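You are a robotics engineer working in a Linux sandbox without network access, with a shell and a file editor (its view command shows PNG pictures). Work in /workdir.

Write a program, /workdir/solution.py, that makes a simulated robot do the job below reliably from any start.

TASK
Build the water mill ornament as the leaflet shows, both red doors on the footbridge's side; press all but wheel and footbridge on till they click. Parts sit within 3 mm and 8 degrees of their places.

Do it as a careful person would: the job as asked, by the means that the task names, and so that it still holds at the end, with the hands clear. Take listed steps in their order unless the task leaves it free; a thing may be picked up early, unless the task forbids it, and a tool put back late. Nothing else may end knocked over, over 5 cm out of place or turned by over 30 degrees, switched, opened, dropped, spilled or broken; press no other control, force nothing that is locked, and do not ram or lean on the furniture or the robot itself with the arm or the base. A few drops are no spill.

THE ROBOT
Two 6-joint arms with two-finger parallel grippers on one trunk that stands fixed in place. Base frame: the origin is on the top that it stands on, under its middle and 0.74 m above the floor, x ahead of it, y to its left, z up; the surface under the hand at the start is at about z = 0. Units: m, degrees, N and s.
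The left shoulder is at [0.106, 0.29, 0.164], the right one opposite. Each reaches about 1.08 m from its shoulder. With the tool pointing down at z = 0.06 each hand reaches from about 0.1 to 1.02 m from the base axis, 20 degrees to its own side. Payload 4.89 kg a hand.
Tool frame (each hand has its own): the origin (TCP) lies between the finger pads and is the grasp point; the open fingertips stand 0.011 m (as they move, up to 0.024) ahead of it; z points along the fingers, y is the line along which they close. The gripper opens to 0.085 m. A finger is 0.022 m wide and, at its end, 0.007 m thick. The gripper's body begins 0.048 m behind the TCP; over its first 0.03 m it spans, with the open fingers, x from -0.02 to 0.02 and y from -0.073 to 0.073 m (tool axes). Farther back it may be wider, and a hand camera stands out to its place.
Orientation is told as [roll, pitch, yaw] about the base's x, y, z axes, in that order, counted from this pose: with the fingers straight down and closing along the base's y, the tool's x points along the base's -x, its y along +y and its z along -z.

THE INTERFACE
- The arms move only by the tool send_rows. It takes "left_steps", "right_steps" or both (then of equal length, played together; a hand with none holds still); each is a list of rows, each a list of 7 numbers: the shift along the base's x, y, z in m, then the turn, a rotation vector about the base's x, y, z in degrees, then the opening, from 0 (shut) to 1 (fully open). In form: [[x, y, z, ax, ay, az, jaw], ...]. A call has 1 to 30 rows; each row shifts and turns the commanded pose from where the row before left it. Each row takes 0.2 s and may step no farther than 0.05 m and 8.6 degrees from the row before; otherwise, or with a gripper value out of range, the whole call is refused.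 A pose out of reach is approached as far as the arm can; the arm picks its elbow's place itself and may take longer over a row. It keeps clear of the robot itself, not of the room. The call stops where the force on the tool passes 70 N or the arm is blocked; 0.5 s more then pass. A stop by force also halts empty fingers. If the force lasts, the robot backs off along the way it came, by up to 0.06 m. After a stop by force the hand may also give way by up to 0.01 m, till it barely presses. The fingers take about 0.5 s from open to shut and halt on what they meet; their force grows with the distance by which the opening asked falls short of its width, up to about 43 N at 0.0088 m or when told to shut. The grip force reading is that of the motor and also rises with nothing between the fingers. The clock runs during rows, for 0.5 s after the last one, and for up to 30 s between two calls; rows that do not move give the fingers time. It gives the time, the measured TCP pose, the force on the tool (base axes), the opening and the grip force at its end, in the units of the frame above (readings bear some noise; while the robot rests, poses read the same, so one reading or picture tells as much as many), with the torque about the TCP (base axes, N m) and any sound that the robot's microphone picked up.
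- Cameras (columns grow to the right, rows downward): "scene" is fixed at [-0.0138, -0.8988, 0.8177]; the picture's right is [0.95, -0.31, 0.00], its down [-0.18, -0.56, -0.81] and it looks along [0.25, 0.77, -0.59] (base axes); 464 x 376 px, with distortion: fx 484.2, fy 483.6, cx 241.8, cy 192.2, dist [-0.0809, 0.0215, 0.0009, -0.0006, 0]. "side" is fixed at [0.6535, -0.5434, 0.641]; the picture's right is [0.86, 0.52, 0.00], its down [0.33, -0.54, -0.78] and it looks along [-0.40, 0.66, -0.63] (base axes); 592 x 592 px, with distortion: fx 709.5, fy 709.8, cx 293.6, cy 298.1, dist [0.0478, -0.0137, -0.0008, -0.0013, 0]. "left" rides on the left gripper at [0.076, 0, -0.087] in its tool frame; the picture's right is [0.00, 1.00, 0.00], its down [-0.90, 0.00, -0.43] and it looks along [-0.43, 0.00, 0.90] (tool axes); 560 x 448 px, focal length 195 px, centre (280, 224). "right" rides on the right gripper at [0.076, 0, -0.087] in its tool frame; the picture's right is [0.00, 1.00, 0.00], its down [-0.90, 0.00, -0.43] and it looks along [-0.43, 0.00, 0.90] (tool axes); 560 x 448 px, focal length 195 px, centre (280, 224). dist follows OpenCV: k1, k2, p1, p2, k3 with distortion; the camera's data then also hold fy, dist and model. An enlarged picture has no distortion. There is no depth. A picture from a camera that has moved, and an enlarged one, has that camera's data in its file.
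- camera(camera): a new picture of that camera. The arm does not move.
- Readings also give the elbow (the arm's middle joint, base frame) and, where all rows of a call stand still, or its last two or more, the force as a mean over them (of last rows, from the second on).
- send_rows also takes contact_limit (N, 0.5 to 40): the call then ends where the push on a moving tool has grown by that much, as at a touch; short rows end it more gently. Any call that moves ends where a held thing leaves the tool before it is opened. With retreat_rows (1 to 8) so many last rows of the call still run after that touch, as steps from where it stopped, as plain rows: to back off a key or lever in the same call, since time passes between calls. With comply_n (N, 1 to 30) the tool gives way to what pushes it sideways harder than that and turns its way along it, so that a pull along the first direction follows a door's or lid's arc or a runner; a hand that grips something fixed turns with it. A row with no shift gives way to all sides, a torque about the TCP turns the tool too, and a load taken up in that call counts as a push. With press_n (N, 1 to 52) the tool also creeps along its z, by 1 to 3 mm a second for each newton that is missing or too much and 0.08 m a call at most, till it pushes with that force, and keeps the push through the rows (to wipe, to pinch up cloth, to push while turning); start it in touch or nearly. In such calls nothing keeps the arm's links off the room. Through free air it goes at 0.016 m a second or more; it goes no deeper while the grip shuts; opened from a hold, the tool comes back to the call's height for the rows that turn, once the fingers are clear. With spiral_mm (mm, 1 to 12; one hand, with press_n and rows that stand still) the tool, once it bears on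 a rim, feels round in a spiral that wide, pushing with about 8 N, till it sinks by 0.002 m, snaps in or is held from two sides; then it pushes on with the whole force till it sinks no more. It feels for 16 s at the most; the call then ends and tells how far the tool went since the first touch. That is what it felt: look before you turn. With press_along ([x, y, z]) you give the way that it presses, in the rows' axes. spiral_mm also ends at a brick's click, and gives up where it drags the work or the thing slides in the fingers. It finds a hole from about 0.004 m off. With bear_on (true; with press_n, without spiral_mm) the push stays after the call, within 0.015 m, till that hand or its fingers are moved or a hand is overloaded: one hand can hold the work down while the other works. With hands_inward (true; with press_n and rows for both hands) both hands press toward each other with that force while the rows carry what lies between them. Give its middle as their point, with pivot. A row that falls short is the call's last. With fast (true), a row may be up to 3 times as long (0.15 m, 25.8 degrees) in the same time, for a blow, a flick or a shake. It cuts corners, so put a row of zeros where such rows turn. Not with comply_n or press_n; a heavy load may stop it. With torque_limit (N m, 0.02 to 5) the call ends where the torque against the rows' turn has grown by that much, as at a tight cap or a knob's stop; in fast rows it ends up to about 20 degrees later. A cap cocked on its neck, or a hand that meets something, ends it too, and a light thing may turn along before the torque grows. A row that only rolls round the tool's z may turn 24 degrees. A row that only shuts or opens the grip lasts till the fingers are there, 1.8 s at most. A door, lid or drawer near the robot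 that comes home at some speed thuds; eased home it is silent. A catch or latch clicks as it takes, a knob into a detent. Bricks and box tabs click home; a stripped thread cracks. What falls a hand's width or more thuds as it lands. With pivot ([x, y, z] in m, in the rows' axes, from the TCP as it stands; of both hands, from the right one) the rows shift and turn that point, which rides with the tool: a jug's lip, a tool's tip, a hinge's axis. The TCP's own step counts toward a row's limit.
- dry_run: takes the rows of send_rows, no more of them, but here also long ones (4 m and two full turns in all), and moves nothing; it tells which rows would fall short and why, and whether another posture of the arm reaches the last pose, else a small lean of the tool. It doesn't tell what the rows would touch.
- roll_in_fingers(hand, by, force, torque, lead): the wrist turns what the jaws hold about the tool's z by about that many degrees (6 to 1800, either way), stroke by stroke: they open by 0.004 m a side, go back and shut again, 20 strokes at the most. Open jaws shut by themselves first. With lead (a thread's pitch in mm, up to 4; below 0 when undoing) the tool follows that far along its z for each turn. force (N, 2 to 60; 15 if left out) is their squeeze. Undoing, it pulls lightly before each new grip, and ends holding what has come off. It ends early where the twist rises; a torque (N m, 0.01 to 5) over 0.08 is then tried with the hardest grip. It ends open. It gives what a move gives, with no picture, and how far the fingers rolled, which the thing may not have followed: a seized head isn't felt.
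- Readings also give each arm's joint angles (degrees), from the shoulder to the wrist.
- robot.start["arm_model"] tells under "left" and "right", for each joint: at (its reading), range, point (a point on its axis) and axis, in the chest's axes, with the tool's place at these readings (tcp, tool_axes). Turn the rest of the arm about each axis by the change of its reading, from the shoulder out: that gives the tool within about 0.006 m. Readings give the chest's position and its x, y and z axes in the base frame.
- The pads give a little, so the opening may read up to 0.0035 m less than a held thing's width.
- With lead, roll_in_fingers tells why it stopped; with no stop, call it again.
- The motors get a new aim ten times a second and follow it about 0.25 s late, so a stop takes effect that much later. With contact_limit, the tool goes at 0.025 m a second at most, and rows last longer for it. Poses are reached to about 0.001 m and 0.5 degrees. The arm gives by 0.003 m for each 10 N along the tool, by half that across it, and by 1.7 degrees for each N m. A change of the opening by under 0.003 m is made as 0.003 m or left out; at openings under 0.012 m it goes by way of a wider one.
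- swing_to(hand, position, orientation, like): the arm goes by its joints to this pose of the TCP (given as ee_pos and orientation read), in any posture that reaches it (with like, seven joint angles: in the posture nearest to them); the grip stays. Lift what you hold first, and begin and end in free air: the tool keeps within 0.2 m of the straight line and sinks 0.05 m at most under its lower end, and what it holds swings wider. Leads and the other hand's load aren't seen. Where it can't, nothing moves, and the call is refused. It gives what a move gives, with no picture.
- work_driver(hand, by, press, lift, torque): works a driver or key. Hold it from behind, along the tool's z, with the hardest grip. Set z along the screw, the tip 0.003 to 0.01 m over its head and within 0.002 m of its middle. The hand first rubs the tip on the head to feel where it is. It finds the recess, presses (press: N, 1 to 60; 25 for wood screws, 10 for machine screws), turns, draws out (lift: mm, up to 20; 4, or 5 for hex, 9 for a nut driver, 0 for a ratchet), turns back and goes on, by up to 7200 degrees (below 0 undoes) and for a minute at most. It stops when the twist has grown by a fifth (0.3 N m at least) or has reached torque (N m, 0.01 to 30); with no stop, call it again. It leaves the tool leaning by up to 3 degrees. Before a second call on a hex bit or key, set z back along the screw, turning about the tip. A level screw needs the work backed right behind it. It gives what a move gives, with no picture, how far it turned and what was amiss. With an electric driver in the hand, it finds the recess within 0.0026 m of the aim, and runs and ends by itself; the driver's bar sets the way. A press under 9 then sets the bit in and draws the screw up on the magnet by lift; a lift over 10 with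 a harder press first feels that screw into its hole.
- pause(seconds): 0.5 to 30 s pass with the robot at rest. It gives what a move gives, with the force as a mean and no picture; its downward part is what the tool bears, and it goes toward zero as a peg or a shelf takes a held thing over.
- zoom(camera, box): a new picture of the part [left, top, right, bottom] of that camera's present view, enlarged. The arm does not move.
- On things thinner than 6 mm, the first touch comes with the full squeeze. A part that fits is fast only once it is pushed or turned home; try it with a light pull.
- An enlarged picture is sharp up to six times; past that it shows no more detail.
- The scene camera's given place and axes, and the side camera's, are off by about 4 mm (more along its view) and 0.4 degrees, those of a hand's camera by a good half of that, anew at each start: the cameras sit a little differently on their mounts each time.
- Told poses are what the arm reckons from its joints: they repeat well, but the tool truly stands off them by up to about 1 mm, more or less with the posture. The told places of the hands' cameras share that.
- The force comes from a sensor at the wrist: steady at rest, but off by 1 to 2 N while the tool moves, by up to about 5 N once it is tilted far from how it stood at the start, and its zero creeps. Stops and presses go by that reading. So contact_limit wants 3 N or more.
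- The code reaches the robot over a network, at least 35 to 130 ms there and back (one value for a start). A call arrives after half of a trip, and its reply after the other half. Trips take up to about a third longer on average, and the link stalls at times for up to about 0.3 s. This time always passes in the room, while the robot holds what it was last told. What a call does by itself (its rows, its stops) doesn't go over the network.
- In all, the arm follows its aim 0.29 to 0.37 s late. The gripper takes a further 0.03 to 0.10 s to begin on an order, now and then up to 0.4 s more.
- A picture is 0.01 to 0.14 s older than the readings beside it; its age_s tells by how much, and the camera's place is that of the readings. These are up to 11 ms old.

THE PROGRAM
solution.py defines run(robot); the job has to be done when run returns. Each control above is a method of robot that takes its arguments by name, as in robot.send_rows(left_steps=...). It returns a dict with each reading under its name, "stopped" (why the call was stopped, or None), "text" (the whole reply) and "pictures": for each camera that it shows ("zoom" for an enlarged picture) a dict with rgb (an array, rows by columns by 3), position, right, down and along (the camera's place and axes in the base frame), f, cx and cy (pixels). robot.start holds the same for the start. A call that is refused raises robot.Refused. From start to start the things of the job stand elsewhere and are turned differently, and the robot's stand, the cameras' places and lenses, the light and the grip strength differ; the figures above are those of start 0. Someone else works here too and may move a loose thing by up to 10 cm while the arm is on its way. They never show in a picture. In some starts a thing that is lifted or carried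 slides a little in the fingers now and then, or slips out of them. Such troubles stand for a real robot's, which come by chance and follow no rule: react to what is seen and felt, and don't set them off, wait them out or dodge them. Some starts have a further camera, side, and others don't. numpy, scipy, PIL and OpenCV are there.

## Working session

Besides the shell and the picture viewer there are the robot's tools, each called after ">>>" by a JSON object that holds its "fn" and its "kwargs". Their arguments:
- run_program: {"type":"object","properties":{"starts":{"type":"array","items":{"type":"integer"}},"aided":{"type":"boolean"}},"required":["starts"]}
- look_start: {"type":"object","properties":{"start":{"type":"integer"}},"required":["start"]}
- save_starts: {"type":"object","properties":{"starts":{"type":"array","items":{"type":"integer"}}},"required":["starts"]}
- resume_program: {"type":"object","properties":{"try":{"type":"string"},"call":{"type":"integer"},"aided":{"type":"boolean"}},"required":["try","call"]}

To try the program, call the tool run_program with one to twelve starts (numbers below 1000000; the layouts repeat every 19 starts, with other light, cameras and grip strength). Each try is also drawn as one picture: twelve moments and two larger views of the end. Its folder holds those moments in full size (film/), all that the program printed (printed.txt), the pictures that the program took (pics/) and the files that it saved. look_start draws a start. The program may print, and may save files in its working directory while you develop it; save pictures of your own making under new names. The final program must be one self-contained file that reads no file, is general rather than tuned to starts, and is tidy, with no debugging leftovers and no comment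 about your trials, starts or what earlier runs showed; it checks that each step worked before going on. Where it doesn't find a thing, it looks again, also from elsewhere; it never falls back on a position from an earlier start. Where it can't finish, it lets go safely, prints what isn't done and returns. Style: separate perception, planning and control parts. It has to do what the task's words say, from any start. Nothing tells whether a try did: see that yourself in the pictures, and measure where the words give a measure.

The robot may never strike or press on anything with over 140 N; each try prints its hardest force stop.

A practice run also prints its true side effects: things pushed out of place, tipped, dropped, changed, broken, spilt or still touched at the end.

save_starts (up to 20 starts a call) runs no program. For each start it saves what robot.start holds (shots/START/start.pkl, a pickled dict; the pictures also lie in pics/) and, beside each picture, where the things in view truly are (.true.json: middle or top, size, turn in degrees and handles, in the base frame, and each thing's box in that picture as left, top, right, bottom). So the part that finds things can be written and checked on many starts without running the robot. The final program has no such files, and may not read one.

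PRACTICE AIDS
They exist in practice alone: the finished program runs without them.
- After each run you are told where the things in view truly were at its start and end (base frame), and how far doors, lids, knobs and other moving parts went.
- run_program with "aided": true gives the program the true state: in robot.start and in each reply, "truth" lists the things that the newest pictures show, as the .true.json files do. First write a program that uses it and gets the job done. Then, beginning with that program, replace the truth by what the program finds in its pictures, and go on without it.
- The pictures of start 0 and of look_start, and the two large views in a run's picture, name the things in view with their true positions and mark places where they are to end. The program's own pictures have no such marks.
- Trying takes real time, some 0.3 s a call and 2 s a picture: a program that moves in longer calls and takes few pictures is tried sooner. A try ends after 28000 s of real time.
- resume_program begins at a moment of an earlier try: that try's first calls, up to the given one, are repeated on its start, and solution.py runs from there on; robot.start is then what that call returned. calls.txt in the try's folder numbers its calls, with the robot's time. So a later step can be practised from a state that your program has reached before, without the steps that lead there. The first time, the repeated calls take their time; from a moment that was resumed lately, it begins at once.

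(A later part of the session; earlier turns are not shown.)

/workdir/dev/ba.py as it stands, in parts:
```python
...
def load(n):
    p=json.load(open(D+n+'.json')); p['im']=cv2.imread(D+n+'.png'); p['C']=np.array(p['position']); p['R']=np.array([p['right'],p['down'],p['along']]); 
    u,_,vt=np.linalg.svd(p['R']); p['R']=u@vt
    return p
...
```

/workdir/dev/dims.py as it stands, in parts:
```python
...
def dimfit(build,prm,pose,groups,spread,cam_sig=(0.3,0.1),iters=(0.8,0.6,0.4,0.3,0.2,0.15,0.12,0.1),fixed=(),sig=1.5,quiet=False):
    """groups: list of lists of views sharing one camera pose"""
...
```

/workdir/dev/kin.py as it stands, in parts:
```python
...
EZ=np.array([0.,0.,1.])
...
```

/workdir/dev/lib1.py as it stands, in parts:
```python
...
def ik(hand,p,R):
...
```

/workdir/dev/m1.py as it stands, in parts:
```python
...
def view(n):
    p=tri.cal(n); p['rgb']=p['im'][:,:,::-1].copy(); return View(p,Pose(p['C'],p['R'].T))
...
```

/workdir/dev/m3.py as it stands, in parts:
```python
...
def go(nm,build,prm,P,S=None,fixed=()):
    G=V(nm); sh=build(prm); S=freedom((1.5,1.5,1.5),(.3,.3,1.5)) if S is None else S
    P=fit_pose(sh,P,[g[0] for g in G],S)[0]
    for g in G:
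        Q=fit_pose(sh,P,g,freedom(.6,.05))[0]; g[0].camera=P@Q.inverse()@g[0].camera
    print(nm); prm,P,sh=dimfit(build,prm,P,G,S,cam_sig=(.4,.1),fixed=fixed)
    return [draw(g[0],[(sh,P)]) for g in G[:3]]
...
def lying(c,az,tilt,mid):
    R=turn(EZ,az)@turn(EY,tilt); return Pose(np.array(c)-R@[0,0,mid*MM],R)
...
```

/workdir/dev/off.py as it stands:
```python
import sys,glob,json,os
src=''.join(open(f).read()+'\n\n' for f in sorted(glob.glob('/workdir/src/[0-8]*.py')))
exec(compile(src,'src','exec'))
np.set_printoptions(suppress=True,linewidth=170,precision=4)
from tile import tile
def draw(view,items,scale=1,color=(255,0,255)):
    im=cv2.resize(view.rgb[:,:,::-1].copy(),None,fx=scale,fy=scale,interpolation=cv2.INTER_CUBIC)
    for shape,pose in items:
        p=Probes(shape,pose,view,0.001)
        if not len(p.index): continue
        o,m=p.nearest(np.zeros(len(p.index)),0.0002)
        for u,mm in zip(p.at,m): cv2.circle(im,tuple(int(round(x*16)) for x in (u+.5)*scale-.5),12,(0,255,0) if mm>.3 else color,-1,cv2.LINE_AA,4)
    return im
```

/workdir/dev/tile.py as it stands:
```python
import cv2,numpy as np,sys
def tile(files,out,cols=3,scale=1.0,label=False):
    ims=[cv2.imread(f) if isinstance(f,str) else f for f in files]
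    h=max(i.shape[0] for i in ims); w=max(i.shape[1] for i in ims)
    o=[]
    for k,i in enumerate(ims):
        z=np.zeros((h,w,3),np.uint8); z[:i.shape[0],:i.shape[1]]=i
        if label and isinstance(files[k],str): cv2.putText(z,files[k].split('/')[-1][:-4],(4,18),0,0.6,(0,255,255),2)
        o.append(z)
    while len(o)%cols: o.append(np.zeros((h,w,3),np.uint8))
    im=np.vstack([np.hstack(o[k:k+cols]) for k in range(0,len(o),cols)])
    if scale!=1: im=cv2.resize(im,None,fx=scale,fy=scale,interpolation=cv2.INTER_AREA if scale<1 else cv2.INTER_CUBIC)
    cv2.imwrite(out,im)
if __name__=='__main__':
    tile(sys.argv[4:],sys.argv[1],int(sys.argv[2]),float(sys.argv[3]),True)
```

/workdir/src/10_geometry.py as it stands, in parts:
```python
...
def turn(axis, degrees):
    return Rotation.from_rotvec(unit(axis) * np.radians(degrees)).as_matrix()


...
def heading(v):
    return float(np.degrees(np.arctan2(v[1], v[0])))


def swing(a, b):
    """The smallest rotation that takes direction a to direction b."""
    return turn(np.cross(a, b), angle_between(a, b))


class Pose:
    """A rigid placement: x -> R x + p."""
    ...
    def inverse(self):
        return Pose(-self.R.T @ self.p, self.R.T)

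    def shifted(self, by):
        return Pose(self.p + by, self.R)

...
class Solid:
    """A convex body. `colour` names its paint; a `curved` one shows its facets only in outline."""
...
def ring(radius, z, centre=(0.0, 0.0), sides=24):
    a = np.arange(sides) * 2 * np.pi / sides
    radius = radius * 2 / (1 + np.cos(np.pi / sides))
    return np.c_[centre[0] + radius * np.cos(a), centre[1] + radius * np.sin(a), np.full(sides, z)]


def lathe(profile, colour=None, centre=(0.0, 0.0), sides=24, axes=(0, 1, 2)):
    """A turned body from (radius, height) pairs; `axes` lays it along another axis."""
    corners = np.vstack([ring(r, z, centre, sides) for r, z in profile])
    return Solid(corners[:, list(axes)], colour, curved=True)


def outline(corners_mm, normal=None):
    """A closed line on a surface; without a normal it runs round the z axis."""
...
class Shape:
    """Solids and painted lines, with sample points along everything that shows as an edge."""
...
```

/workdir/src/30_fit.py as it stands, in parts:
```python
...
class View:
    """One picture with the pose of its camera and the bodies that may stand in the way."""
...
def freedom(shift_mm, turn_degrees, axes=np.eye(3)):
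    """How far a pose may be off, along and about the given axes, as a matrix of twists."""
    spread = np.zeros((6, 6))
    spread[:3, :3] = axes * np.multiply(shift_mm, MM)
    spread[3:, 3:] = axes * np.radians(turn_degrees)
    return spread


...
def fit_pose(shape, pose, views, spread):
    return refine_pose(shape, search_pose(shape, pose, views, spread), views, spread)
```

View /workdir/view/a.png

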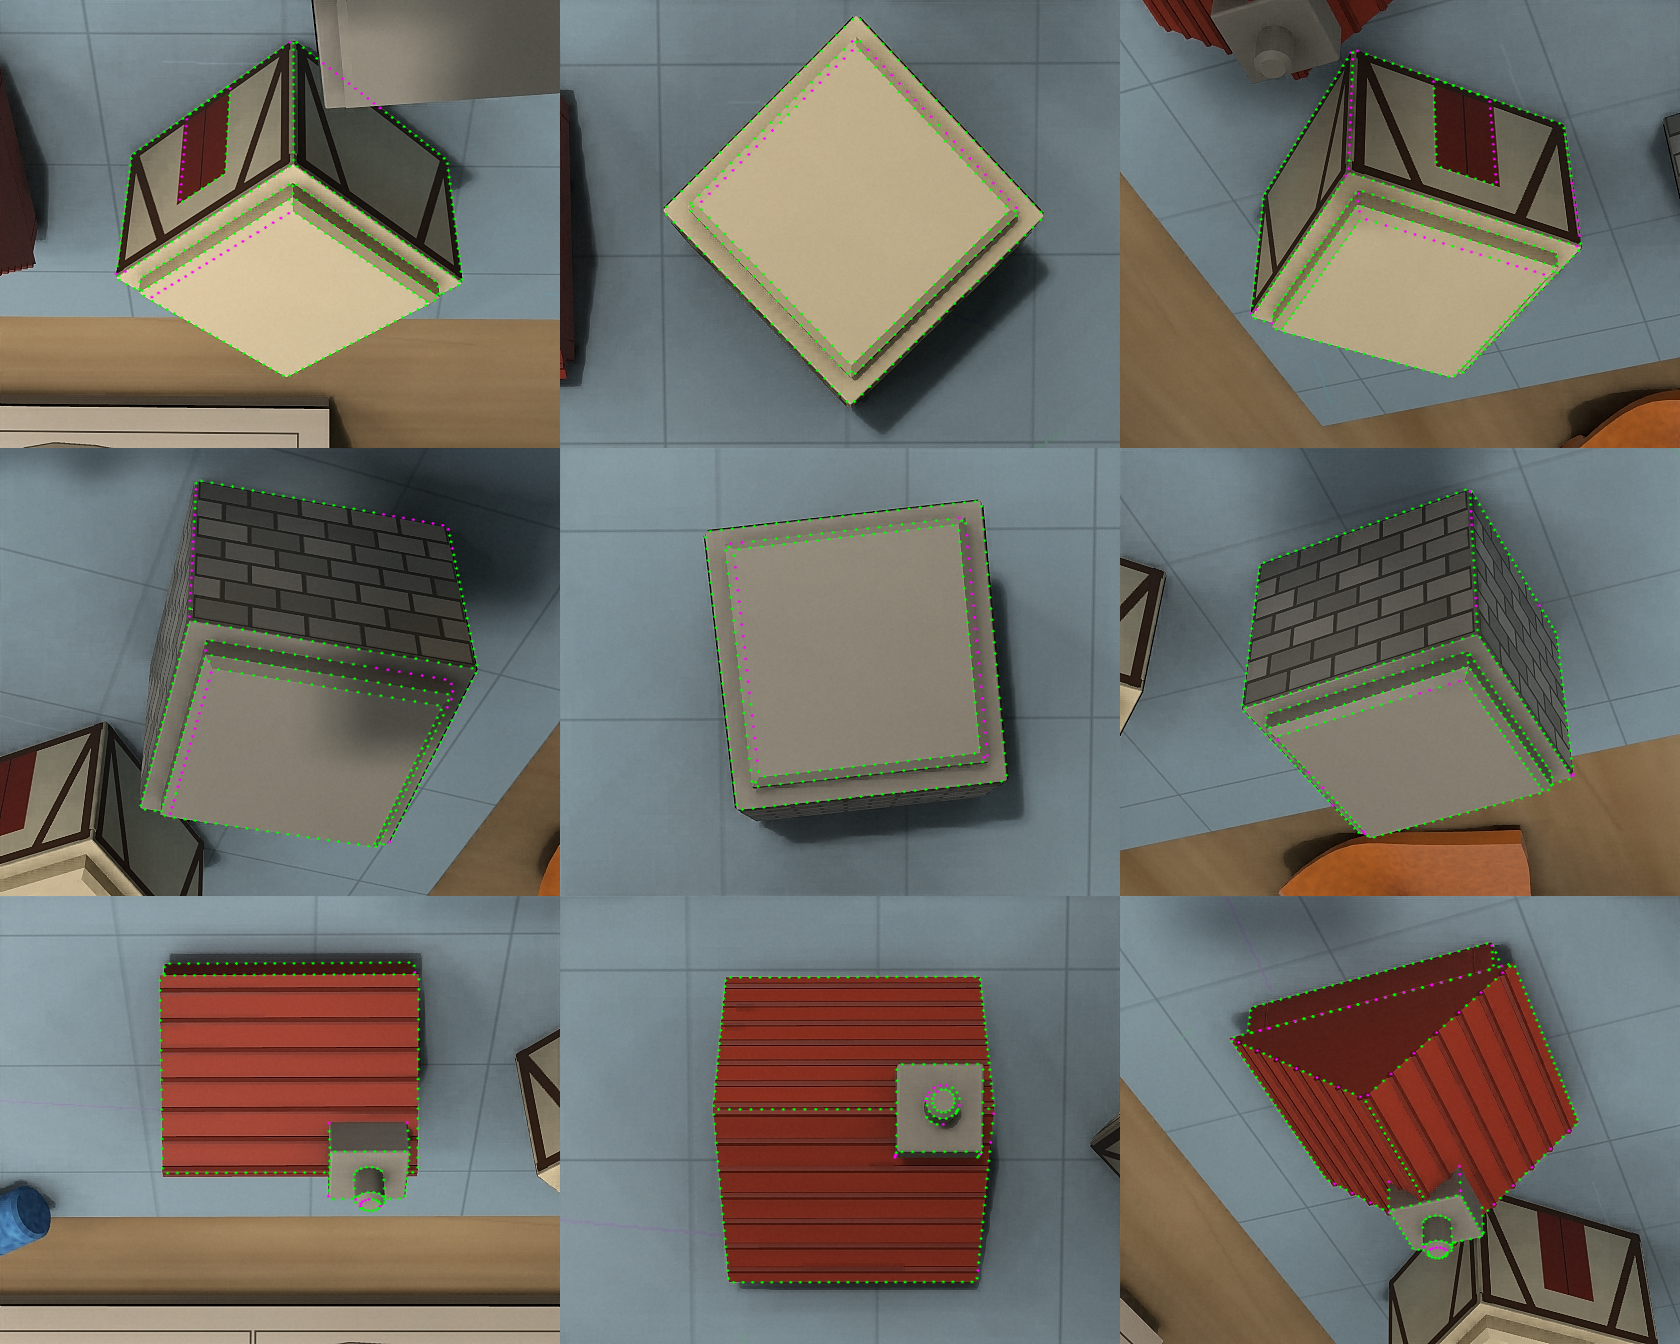

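View /workdir/view/b.png

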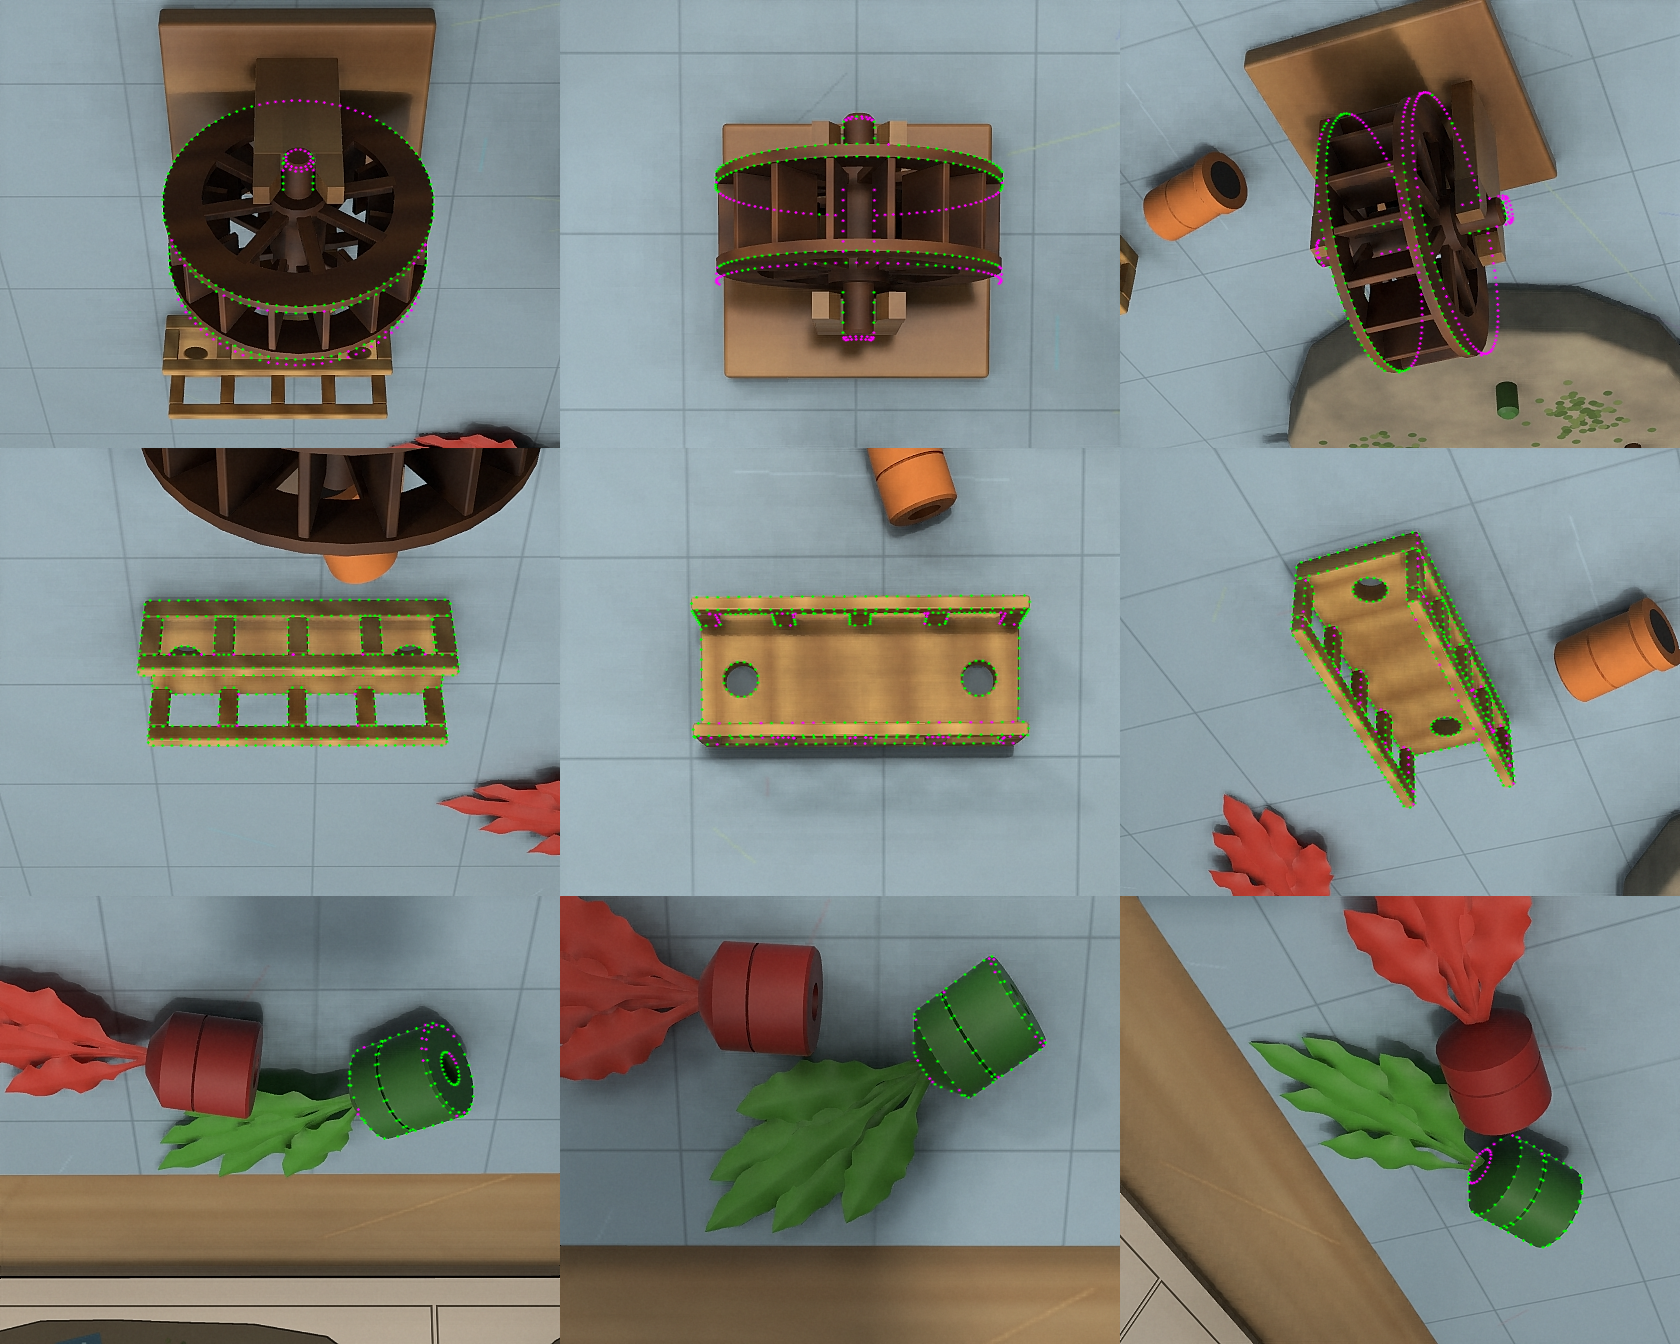

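```bash
cd /workdir/dev; cat > m4.py <<'E'
from m3 import *
import m3
def wheel(q):
    A=(0,2,1)
    L=sum([outline(ring(q['ri'],s*q['o'],sides=32)[:,A],s*EY) for s in (-1,1)],[])
    drum=lathe([(26.5,-6),(26.5,6)],axes=A); drum.drawn=False
    return Shape([lathe([(q['r'],s*q['i']),(q['r'],s*q['o'])],sides=32,axes=A) for s in (-1,1)]+[drum,lathe([(q['a']-.6,-q['l']),(q['a'],-q['l']+.6),(q['a'],q['l']-.6),(q['a']-.6,q['l'])],axes=A,sides=16)],L)
ims=go('wh',wheel,dict(r=28,i=7,o=9,a=3,l=21,ri=20),Pose([.284,-.148,.0495],turn(EZ,-90)),freedom(1.5,(.1,.1,1.5)))
ims+=go('as',air,dict(r=7,c=.6,c2=1,l=22,g=9,gw=.3,h=3.3),lying([.492,.094,.0185],-145-90,90,11),freedom(1.5,2))
m3.V=lambda nm:[[view(n)] for n in ('br2','br3','wh2','br1')]
ims+=go('pot',pot,dict(r=6.5,c=.6,l1=17,l2=18.5,f=7.5,l=22,g=8.5,gw=.3,h=3.3,t=4.8),lying([.342,-.143,.0185],102-90,88,11),freedom(1.5,2))
tile(ims,'/workdir/view/b.png',3)
E
time python3 m4.py
```

```text
wh
merit 0.53 rms 0.048 [ 0.2836 -0.1484  0.0493] [  0.0057  -0.0311 -90.2993]
{'r': 27.99, 'i': 6.98, 'o': 9.05, 'a': 2.98, 'l': 21.05, 'ri': 19.92}
as
merit 0.68 rms 0.054 [0.4989 0.0832 0.0184] [  80.999    87.7473 -154.5133]
{'r': 7.02, 'c': 0.59, 'c2': 1.0, 'l': 22.19, 'g': 9.15, 'gw': -0.0, 'h': 3.4}
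pot
merit 0.24 rms 0.103 [ 0.3323 -0.146   0.0193] [152.1986  85.6141 168.7554]
{'r': 6.66, 'c': 0.1, 'l1': 17.42, 'l2': 18.24, 'f': 7.08, 'l': 22.43, 'g': 9.29, 'gw': 0.29, 'h': 4.04, 't': 7.07}
real	0m5.231s
user	0m5.815s
sys	0m0.112s
```

View /workdir/view/b.png

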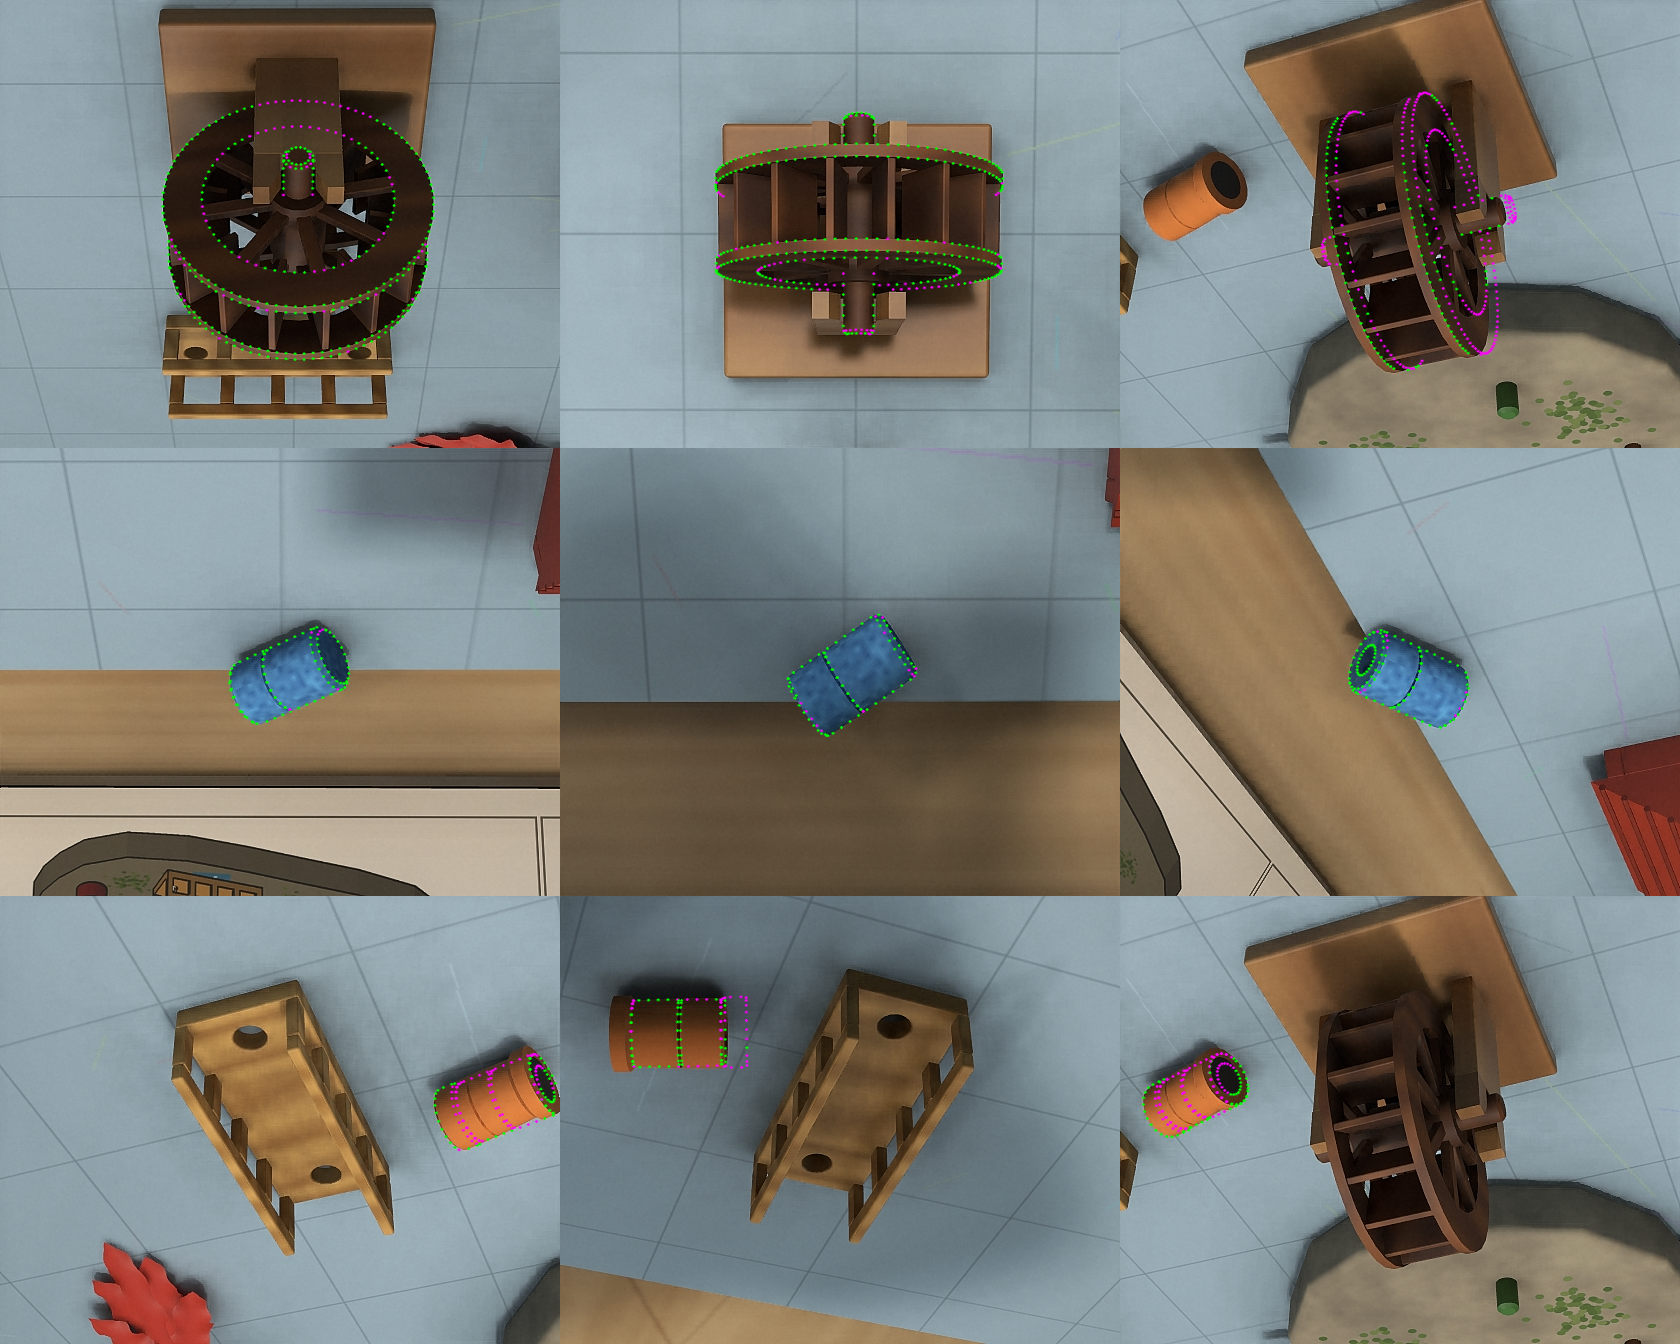

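```bash
cd /workdir/dev; cat > m5.py <<'E'
from m3 import *
import m3,ba
m3.V=lambda nm:[[view(n)] for n in ('br2','br3','wh2','br1')]
ims=go('pot',pot,dict(r=6.6,c=.6,l1=17,l2=18.5,f=7.5,l=22,g=8.5,gw=.3,h=3.3,t=4.8),lying([.342,-.143,.0185],102+90,88,11),freedom(1.5,2))
ba.D='/workdir/runs/005_start2/'
def fv(n):
    p=ba.load(n); p['rgb']=p['im'][:,:,::-1].copy()
    from lib1 import CAMR
    return View(p,Pose([0.076,0,-0.089],CAMR.T))
def pads(q,w):
    return Shape([box((-q['x'],q['x']),(s*(w/2+q['i']),s*(w/2+q['o'])),(q['t']-q['l'],q['t'])) for s in (-1,1)])
for w in (26,14,50):
    v=fv(f'own{w}'); q=dict(x=11,i=0,o=7,t=24,l=37.5); sh=pads(q,w)
    P,s=fit_pose(sh,Pose(),[v],freedom(2,.1)); print(w,P.p,s)
    q,P,sh=dimfit(lambda q:pads(q,w),q,P,[[v]],freedom(2,.1),cam_sig=(.01,.01),fixed=('x','t','i'))
    ims.append((255*(draw(v,[(sh,P)])/255.)**.6).astype(np.uint8))
tile(ims,'/workdir/view/b.png',3)
E
time python3 m5.py
```

```text
pot
merit 0.52 rms 0.068 [ 0.3536 -0.1415  0.0202] [-47.4309  87.9104 150.9581]
{'r': 6.87, 'c': 0.6, 'l1': 17.99, 'l2': 18.88, 'f': 7.52, 'l': 22.03, 'g': 8.68, 'gw': 0.31, 'h': 3.29, 't': 4.92}
26 [ 0.0004  0.0025 -0.0022] 0.37601976318386593
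merit 0.66 rms 0.026 [ 0.0012  0.0023 -0.007 ] [ 0.0232 -0.028  -0.1928]
{'o': 6.55, 'l': 33.47}
14 [-0.0007  0.0023 -0.0034] 0.43768515934685287
merit 0.63 rms 0.033 [ 0.0013  0.0023 -0.0068] [ 0.0759 -0.1359 -0.0584]
{'o': 6.56, 'l': 33.49}
50 [0.0009 0.0024 0.    ] 0.2525522045865113
merit 0.5 rms 0.044 [ 0.001   0.0024 -0.0059] [ 0.0003 -0.0921 -0.1312]
{'o': 6.53, 'l': 32.79}
real	0m3.905s
user	0m4.201s
sys	0m0.112s
```

View /workdir/view/b.png

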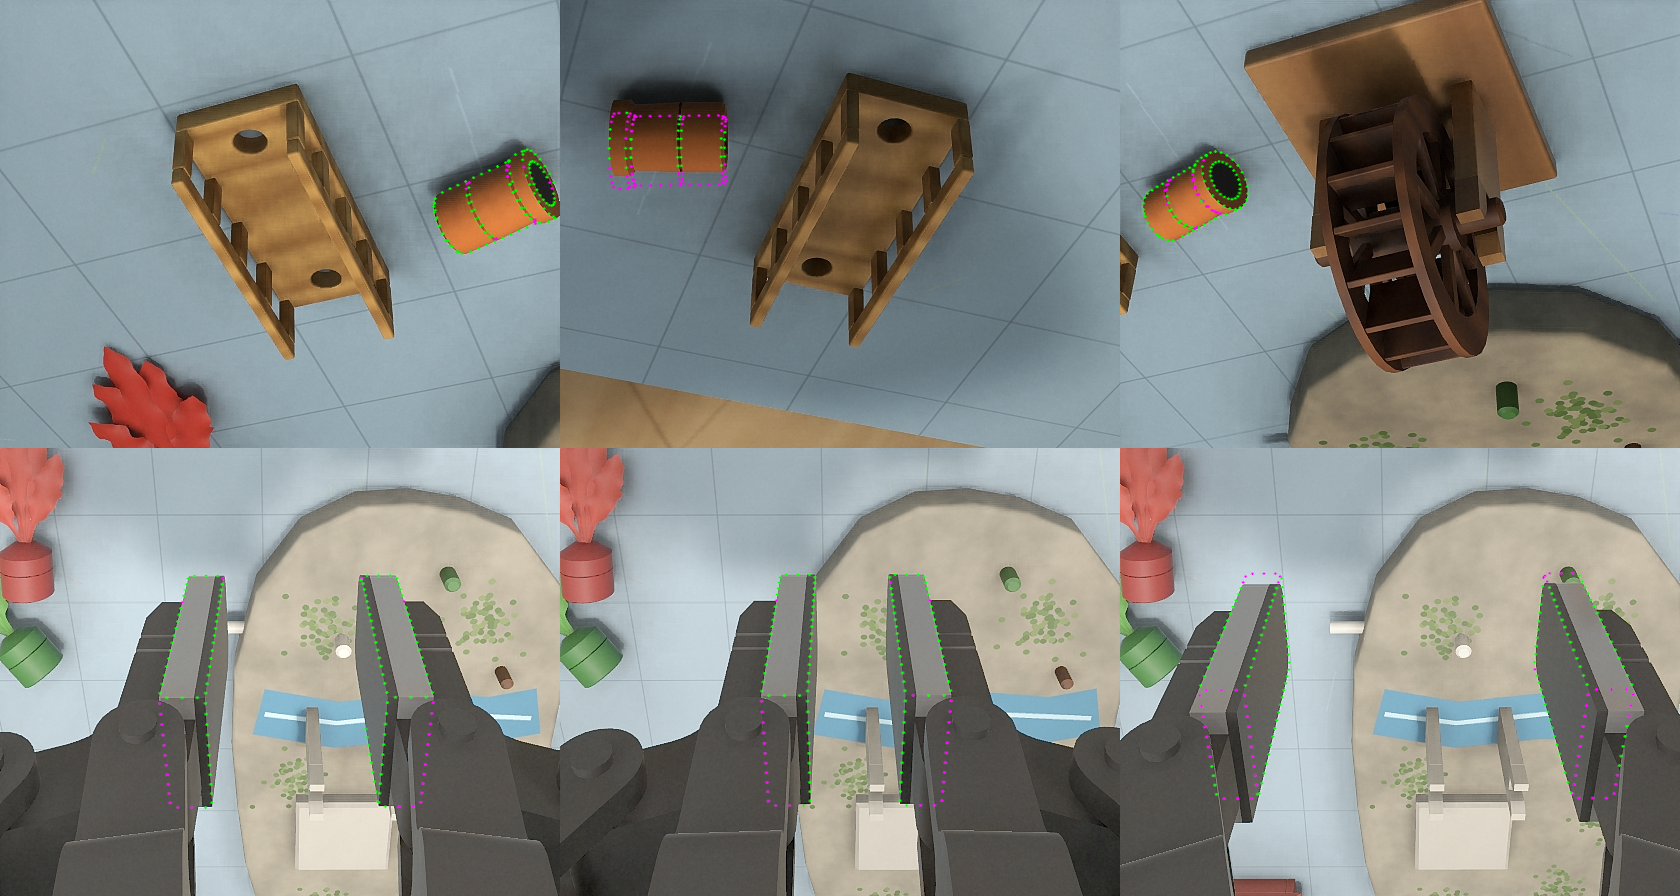

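```bash
cd /workdir/src; cat > 20_model.py <<'E'
# ---------------------------------------------------------------------------
# Model of the kit (millimetres; every part stands on z = 0 as it is built in)
# ---------------------------------------------------------------------------

BOARD_TOP = 0.009
ROCK_TOP = 18.0
ROCK_OUTLINE = [(-131.0, 17.9), (-124.4, 39.0), (-97.8, 55.2), (-58.8, 62.0), (-19.4, 64.7), (16.0, 66.0),
                (55.5, 63.7), (92.5, 54.2), (116.8, 37.4), (127.3, 17.8), (128.5, -1.8), (124.9, -21.1),
                (116.1, -41.3), (94.3, -59.2), (55.8, -68.5), (17.5, -69.1), (-22.4, -68.3), (-58.7, -66.8),
                (-99.6, -60.2), (-123.8, -42.6), (-128.5, -21.5)]
STREAM = [(24.6, 57.8), (48.5, 52.4), (41.8, 22.1), (46.6, -14.9), (44.2, -38.9), (48.5, -57.6),
          (24.5, -63.1), (19.2, -40.0), (21.8, -14.1), (17.0, 23.4)]
RIPPLE = [(35.4, 52.6), (30.5, 22.7), (35.4, -14.4), (32.9, -57.9)]
MILL, BEARINGS, NOZZLE = (-32.0, 18.0), (30.0, 18.0), (72.0, 22.0)
GREEN_PEG, RED_PEG, BRIDGE_PEGS = (-102.0, 2.0), (102.0, -16.0), ((9.0, -42.0), (57.0, -42.0))
LEAVES = [(-4, 21), (-17, 42), (-17, 58), (-9, 71), (0, 78), (9, 71), (17, 58), (17, 42), (4, 21)]


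def spigot(centre, bottom, top, colour):
    steps = ((21.45, bottom), (21.45, top - 1.5), (19.95, top))
    return Solid([(centre[0] + a * h, centre[1] + b * h, z) for a in (-1, 1) for b in (-1, 1) for h, z in steps], colour)


def peg(centre, radius, bottom, top, colour=None):
    return lathe([(radius, bottom), (radius, top - 1), (radius - 1, top)], colour, centre, sides=16)


def fork(centre, inner, bottom, notch, top, colour):
    """Two notched posts that take the wheel's axle."""
    solids = []
    for side in (-1, 1):
        ys = (centre[1] + side * inner, centre[1] + side * (inner + 5))
        solids.append(box((centre[0] - 9, centre[0] + 9), ys, (bottom, notch), colour))
        prong = ((3.6, notch), (9, notch), (9, top), (5.8, top), (3.6, top - 4))
        solids += [Solid([(centre[0] + s * x, y, z) for y in ys for x, z in prong], colour) for s in (-1, 1)]
    return solids


def socket_lines(radius, groove):
    """The groove round a push-on foot and the hole under it."""
    return outline(ring(radius, groove - 0.6)) + outline(ring(radius, groove)) + outline(ring(3.3, 0), -EZ)


def rock_shape():
    flat = lambda points: np.c_[points, np.full(len(points), ROCK_TOP)]
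    rim, ripple = flat(ROCK_OUTLINE), flat(RIPPLE)
    solids = [Solid(np.vstack([rim, rim * [1, 1, 0]]), "rock", drawn=False), spigot(MILL, ROCK_TOP, 24, "plinth"),
              peg(NOZZLE, 3, ROCK_TOP, 26), peg(GREEN_PEG, 3, ROCK_TOP, 27), peg(RED_PEG, 3, ROCK_TOP, 27)]
    solids += [peg(p, 2.5, ROCK_TOP, 27) for p in BRIDGE_PEGS] + fork(BEARINGS, 12.5, ROCK_TOP, 48.8, 58, "rock")
    ripple = np.vstack([ripple + 1.2 * EX, ripple[::-1] - 1.2 * EX])
    return Shape(solids, outline(rim, EZ) + outline(flat(STREAM), EZ) + outline(ripple, EZ))


def storey_shape(height, colour):
    return Shape([box((-25, 25), (-25, 25), (0, height), colour), spigot((0, 0), height, height + 5, colour)])


def roof_shape():
    gables = [(x, y, z) for x in (-26, 26) for y, z in ((-31, 8), (31, 8), (0, 34))]
    return Shape([box((-26, 26), (-27, 27), (0, 8), "red"), Solid(gables, "red"),
                  box((-24, -8), (-8, 8), (26, 35), "grey"), peg((-16, 0), 3, 35, 42, "grey")])


def wheel_shape():
    """Its origin is the middle of the axle, which lies along y."""
    across = (0, 2, 1)
    drum = lathe([(26.5, -7), (26.5, 7)], "dark", axes=across)
    drum.drawn = False
    solids = [lathe([(28, 7 * s), (28, 9 * s)], "dark", sides=32, axes=across) for s in (-1, 1)]
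    solids += [drum, lathe([(2.4, -21), (3, -20.4), (3, 20.4), (2.4, 21)], "dark", sides=16, axes=across)]
    return Shape(solids, [line for s in (-1, 1) for line in outline(ring(20, 9 * s, sides=32)[:, across], s * EY)])


def bridge_shape():
    solids = [box((-32, 32), (-13, 13), (0, 4.6), "ochre")]
    for ys in ((-13, -10.6), (10.6, 13)):
        solids.append(box((-32, 32), ys, (15.2, 18.6), "ochre"))
        solids += [box((x - 2, x + 2), ys, (4.6, 15.2), "ochre") for x in range(-30, 31, 15)]
    return Shape(solids, [line for x in (-24, 24) for line in outline(ring(3.5, 4.6, (x, 0), 16), EZ)])


def air_stone_shape():
    return Shape([lathe([(6.4, 0), (7, 0.6), (7, 21), (6, 22)], "blue")], socket_lines(7, 10), spacing=1.2)


def pot_shape():
    solids = [lathe([(6.3, 0), (6.9, 0.6), (6.9, 18)], "orange"), lathe([(6.9, 18), (7.5, 19), (7.5, 22)], "orange")]
    return Shape(solids, socket_lines(6.9, 9) + outline(ring(5, 22), EZ), spacing=1.2)


def plant_shape(colour):
    leaves = Solid([(x, y, z) for x, z in LEAVES for y in (-1.5, 1.5)], colour, drawn=False)
    return Shape([lathe([(8.9, 0), (9.5, 0.6), (9.5, 17), (4, 21)], colour), leaves], socket_lines(9.5, 11), spacing=1.2)


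ROCK = rock_shape()
REST = Shape([box((-30, 30), (-28, 28), (0, 5), "wood")] + fork((0, 0), 13, 5, 35, 44, "wood"))
E
cat > 50_kin.py <<'E'
# ---------------------------------------------------------------------------
# Planning: the arm's kinematics
# ---------------------------------------------------------------------------

DOWN = np.diag([-1.0, 1.0, -1.0])
CAMERA_AXES = turn(EY, -25.5) @ turn(EZ, 90)
ARM_FOOT = np.array([0.06, -0.42, 0.164])
UPPER_ARM, FOREARM, SIDEWAYS, WRIST, HAND = 0.425, 0.392, 0.134, 0.100, 0.242


def tool_turn(yaw, pitch=0.0):
    """The tool's axes; a positive pitch leans its back away from its camera."""
    return turn(EZ, yaw) @ turn(EY, pitch) @ DOWN


def fingertip(opening):
    """How far the fingertips stand ahead of the TCP."""
    return float(np.sqrt(0.0571 ** 2 - (opening / 2 - 0.005) ** 2) - 0.0325)


def solve_arm(hand, tool):
    """Joint angles (elbow up) and the joints' places from shoulder to wrist, or None out of reach."""
    mirror = np.array([1.0, -1.0 if hand == "left" else 1.0, 1.0])
    along, across = tool.R[:, 2] * mirror, tool.R[:, 0] * mirror
    wrist = tool.p * mirror - HAND * along - ARM_FOOT
    radius = np.hypot(wrist[0], wrist[1])
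    if radius < SIDEWAYS + 0.03:
        return None
    pan = np.arctan2(wrist[1], wrist[0]) - np.arcsin(SIDEWAYS / radius)
    out, side = np.array([np.cos(pan), np.sin(pan), 0]), np.array([-np.sin(pan), np.cos(pan), 0])
    dip = np.arctan2(-along @ out, -along[2])
    link = np.cos(dip) * out - np.sin(dip) * EZ
    knuckle = wrist - WRIST * link
    bend = ((knuckle @ out) ** 2 + knuckle[2] ** 2 - UPPER_ARM ** 2 - FOREARM ** 2) / (2 * UPPER_ARM * FOREARM)
    if not -0.93 < bend < 0.96:
        return None
    elbow = np.arccos(bend)
    lift = np.arctan2(knuckle @ out, knuckle[2]) - np.arctan2(FOREARM * np.sin(elbow), UPPER_ARM + FOREARM * bend)
    roll = np.arctan2(-link @ (tool.R[:, 1] * -mirror * mirror[1]), -link @ across)
    angles = np.degrees([pan, lift, elbow, lift + elbow - dip, np.arccos(along @ side), roll])
    joint = UPPER_ARM * (np.sin(lift) * out + np.cos(lift) * EZ)
    places = np.array([0.138 * side, joint + 0.138 * side, joint, knuckle - 0.127 * side, knuckle, wrist])
    return angles, (places + ARM_FOOT) * mirror


def lean_and_yaw(R):
    lean = swing(-EZ, R[:, 2])
    return Rotation.from_matrix(lean).as_rotvec(), heading((lean.T @ R @ DOWN)[:, 0])


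def straight_path(hand, start, goal, step=0.04, turn_step=7.5):
    """Poses from start to goal, turning the way round that the wrist's roll allows; None if there is none."""
    (lean0, yaw0), (lean1, yaw1) = lean_and_yaw(start.R), lean_and_yaw(goal.R)
    short = (yaw1 - yaw0 + 180) % 360 - 180
    for sweep in (short, short - np.copysign(360, short)):
        degrees = abs(sweep) + np.degrees(np.linalg.norm(lean1 - lean0))
        count = int(np.ceil(max(1, np.linalg.norm(goal.p - start.p) / step, degrees / turn_step)))
        path = [Pose(start.p + (goal.p - start.p) * t,
                     Rotation.from_rotvec(lean0 + (lean1 - lean0) * t).as_matrix() @ tool_turn(yaw0 + sweep * t))
                for t in np.linspace(0, 1, count + 1)]
        arms = [solve_arm(hand, pose) for pose in path]
        if None not in arms:
            rolls = np.array([angles[5] for angles, _ in arms])
            if np.abs(np.diff(rolls)).max() < 90 and np.abs(rolls).max() < 174.5:
                return path
    return None
E
cat > 70_control.py <<'E'
# ---------------------------------------------------------------------------
# Control
# ---------------------------------------------------------------------------

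FULL_OPENING = 0.0853


class Setback(Exception):
    """A step did not go as planned."""


class Rig:
    """The robot and its latest readings."""

    def __init__(self, robot):
        self.robot, self.readings = robot, dict(robot.start)

    def call(self, control, **arguments):
        try:
            reply = getattr(self.robot, control)(**arguments)
        except self.robot.Refused as refusal:
            raise Setback(f"{control} was refused: {refusal}")
        self.readings.update(reply)
        return reply


class Arm:
    """One arm with its gripper and its camera."""

    def __init__(self, rig, hand):
        self.rig, self.hand = rig, hand
        self.jaw = 1.0
        self.mount = Pose(self.pose.inverse()(rig.readings["pictures"][hand]["position"]), CAMERA_AXES)

    def reading(self, name):
        return self.rig.readings[f"{self.hand}_{name}"]

    @property
    def pose(self):
        turned = Rotation.from_euler("xyz", self.reading("orientation"), degrees=True).as_matrix()
        return Pose(self.reading("ee_pos"), turned @ DOWN)

    @property
    def opening(self):
        return self.reading("opening")

    @property
    def force(self):
        return np.array(self.reading("contact_force"), float)

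    def send(self, steps, **options):
        """Plays steps (shift and turn); returns the last reply, which tells if they were cut short."""
        rows = [[float(x) for x in step] + [float(self.jaw)] for step in steps]
        for first in range(0, len(rows), 30):
            reply = self.rig.call("send_rows", **{f"{self.hand}_steps": rows[first:first + 30]}, **options)
            if reply["stopped"]:
                break
        return reply

    def follow(self, path, settle=1, **options):
        steps = [np.r_[b.p - a.p, Rotation.from_matrix(b.R @ a.R.T).as_rotvec(degrees=True)]
                 for a, b in zip(path, path[1:])]
        return self.send(steps + [np.zeros(6)] * settle, **options)

    def move(self, *goals, step=0.04, settle=1, **options):
        path = [self.pose]
        for goal in goals:
            leg = straight_path(self.hand, path[-1], goal, step)
            if leg is None:
                raise Setback("a pose is out of reach")
            path += leg[1:]
        return self.follow(path, settle, **options)

    def shift(self, by, **options):
        return self.move(self.pose.shifted(by), **options)

    def set_opening(self, width):
        self.jaw = float(np.clip(width / FULL_OPENING, 0.0, 1.0))
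        return self.send([np.zeros(6)] * 3)

    def look(self, points=None, margin=0.01):
        """A picture from the hand's camera, enlarged to just take in the given points."""
        camera = self.pose @ self.mount
        if points is None:
            picture = self.rig.call("camera", camera=self.hand)["pictures"][self.hand]
        else:
            whole = self.rig.robot.start["pictures"][self.hand]
            size = np.array(whole["rgb"].shape[1::-1], float)
            local = camera.inverse()(points)
            depth = np.maximum(local[:, 2:], 0.02)
            pixels, pad = local[:, :2] / depth * whole["f"] + size / 2, margin / depth * whole["f"]
            low, high = np.clip((pixels - pad).min(0), 0, size), np.clip((pixels + pad).max(0), 0, size)
            half = size / 2 * np.clip(((high - low) / size).max(), 1 / 6, 1)
            middle = np.clip((low + high) / 2, half, size - half)
            frame = [float(x) for x in np.r_[middle - half, middle + half]]
            picture = self.rig.call("zoom", camera=self.hand, box=frame)["pictures"]["zoom"]
        view = View(picture, camera, [(gripper_shape(round(self.opening, 4)), self.pose)])
        view.tool = self.pose
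        return view
E
cat > 25_gripper.py <<'E'
@functools.lru_cache(maxsize=64)
def gripper_shape(opening):
    """The gripper in its tool frame: pads, finger backs, linkage, body and the two boxes on it."""
    half, tip = opening / 2 / MM, fingertip(opening) / MM
    knee_y, knee_z = np.interp(half, (0, 25, 42.7), (63, 68, 69)), np.interp(half, (0, 25, 42.7), (-66, -77, -88))
    solids = []
    for s in (-1, 1):
        pad = [(half, tip), (half + 7.4, tip), (half, tip - 37.5), (half + 7.4, tip - 37.5)]
        back = [(half + 7, tip - 7), (half + 13.2, tip - 10), (half + 7, tip - 40), (half + 14.5, tip - 40)]
        outer = [(half + 10, tip - 38), (half + 30, tip - 45), (half + 34, tip - 52), (knee_y, knee_z),
                 (knee_y - 4, knee_z - 5), (30, -95)]
        inner = [(half, tip - 40), (half + 12, tip - 38), (half + 14, tip - 46), (7, -84), (20, -84)]
        for profile, width in ((pad, 11), (back, 8), (outer, 14), (inner, 18)):
            solids.append(Solid([(x, s * y, z) for x in (-width, width) for y, z in profile]))
    solids.append(Solid([(x, s * y, z) for x in (-19, 19) for s in (-1, 1) for y, z in ((17, -45), (41, -79), (38, -100))]))
    solids.append(lathe([(38, -96), (39, -200)], sides=12))
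    solids.append(box((-53, -36), (-18, 18), (-118, -82)))
    return Shape(solids, spacing=4.0)
E
cat > ../dev/mk.sh <<'E'
#!/bin/bash
cd /workdir; python3 - "$@" <<'P'
import glob,sys
parts=[open(f).read().rstrip('\n') for f in sorted(glob.glob('src/[0-9]*.py'))+sys.argv[1:]]
open('solution.py','w').write(parts[0]+'\n\n'+'\n\n\n'.join(parts[1:])+'\n')
P
python3 -c "import solution"
E
chmod +x ../dev/mk.sh; cd ../dev; python3 - <<'E'
from off import *
import lib1
print(CAMERA_AXES.T, lib1.CAMR)
for h,p,R in [('right',[.44,0,.3],tool_turn(30,-25)),('left',[.44,0.3,.3],tool_turn(50,25))]:
    print(solve_arm(h,Pose(p,R)),lib1.ik(h,np.array(p),R))
print(fingertip(0.0853),fingertip(.014),fingertip(0))
E
```

```text
[[ 0.      1.      0.    ]
 [-0.9026  0.     -0.4305]
 [-0.4305  0.      0.9026]] [[ 0.      1.      0.    ]
 [-0.9026  0.     -0.4305]
 [-0.4305  0.      0.9026]]
(array([ 35.127 ,  -2.1455, 108.6705, 131.4372,  92.1644,   4.6489]), array([[-0.0194, -0.3071,  0.164 ],
       [-0.0324, -0.3163,  0.5887],
       [ 0.047 , -0.4292,  0.5887],
       [ 0.3503, -0.2072,  0.4772],
       [ 0.2773, -0.1033,  0.4772],
       [ 0.3514, -0.0511,  0.5193]])) [ 35.127   -2.1455   0.     108.6705 131.4372  92.1644   4.6489]
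(array([-12.078 ,  -7.7684, 102.3408,  74.3766,  74.9456,  35.2259]), array([[0.0889, 0.2851, 0.164 ],
       [0.0327, 0.273 , 0.5851],
       [0.0038, 0.408 , 0.5851],
       [0.3874, 0.4829, 0.5538],
       [0.414 , 0.3587, 0.5538],
       [0.5057, 0.3783, 0.5193]])) [-12.078   -7.7684   0.     102.3408  74.3766  74.9456  35.2259]
0.010428865580166445 0.02456496298079934 0.024380664553079898
```

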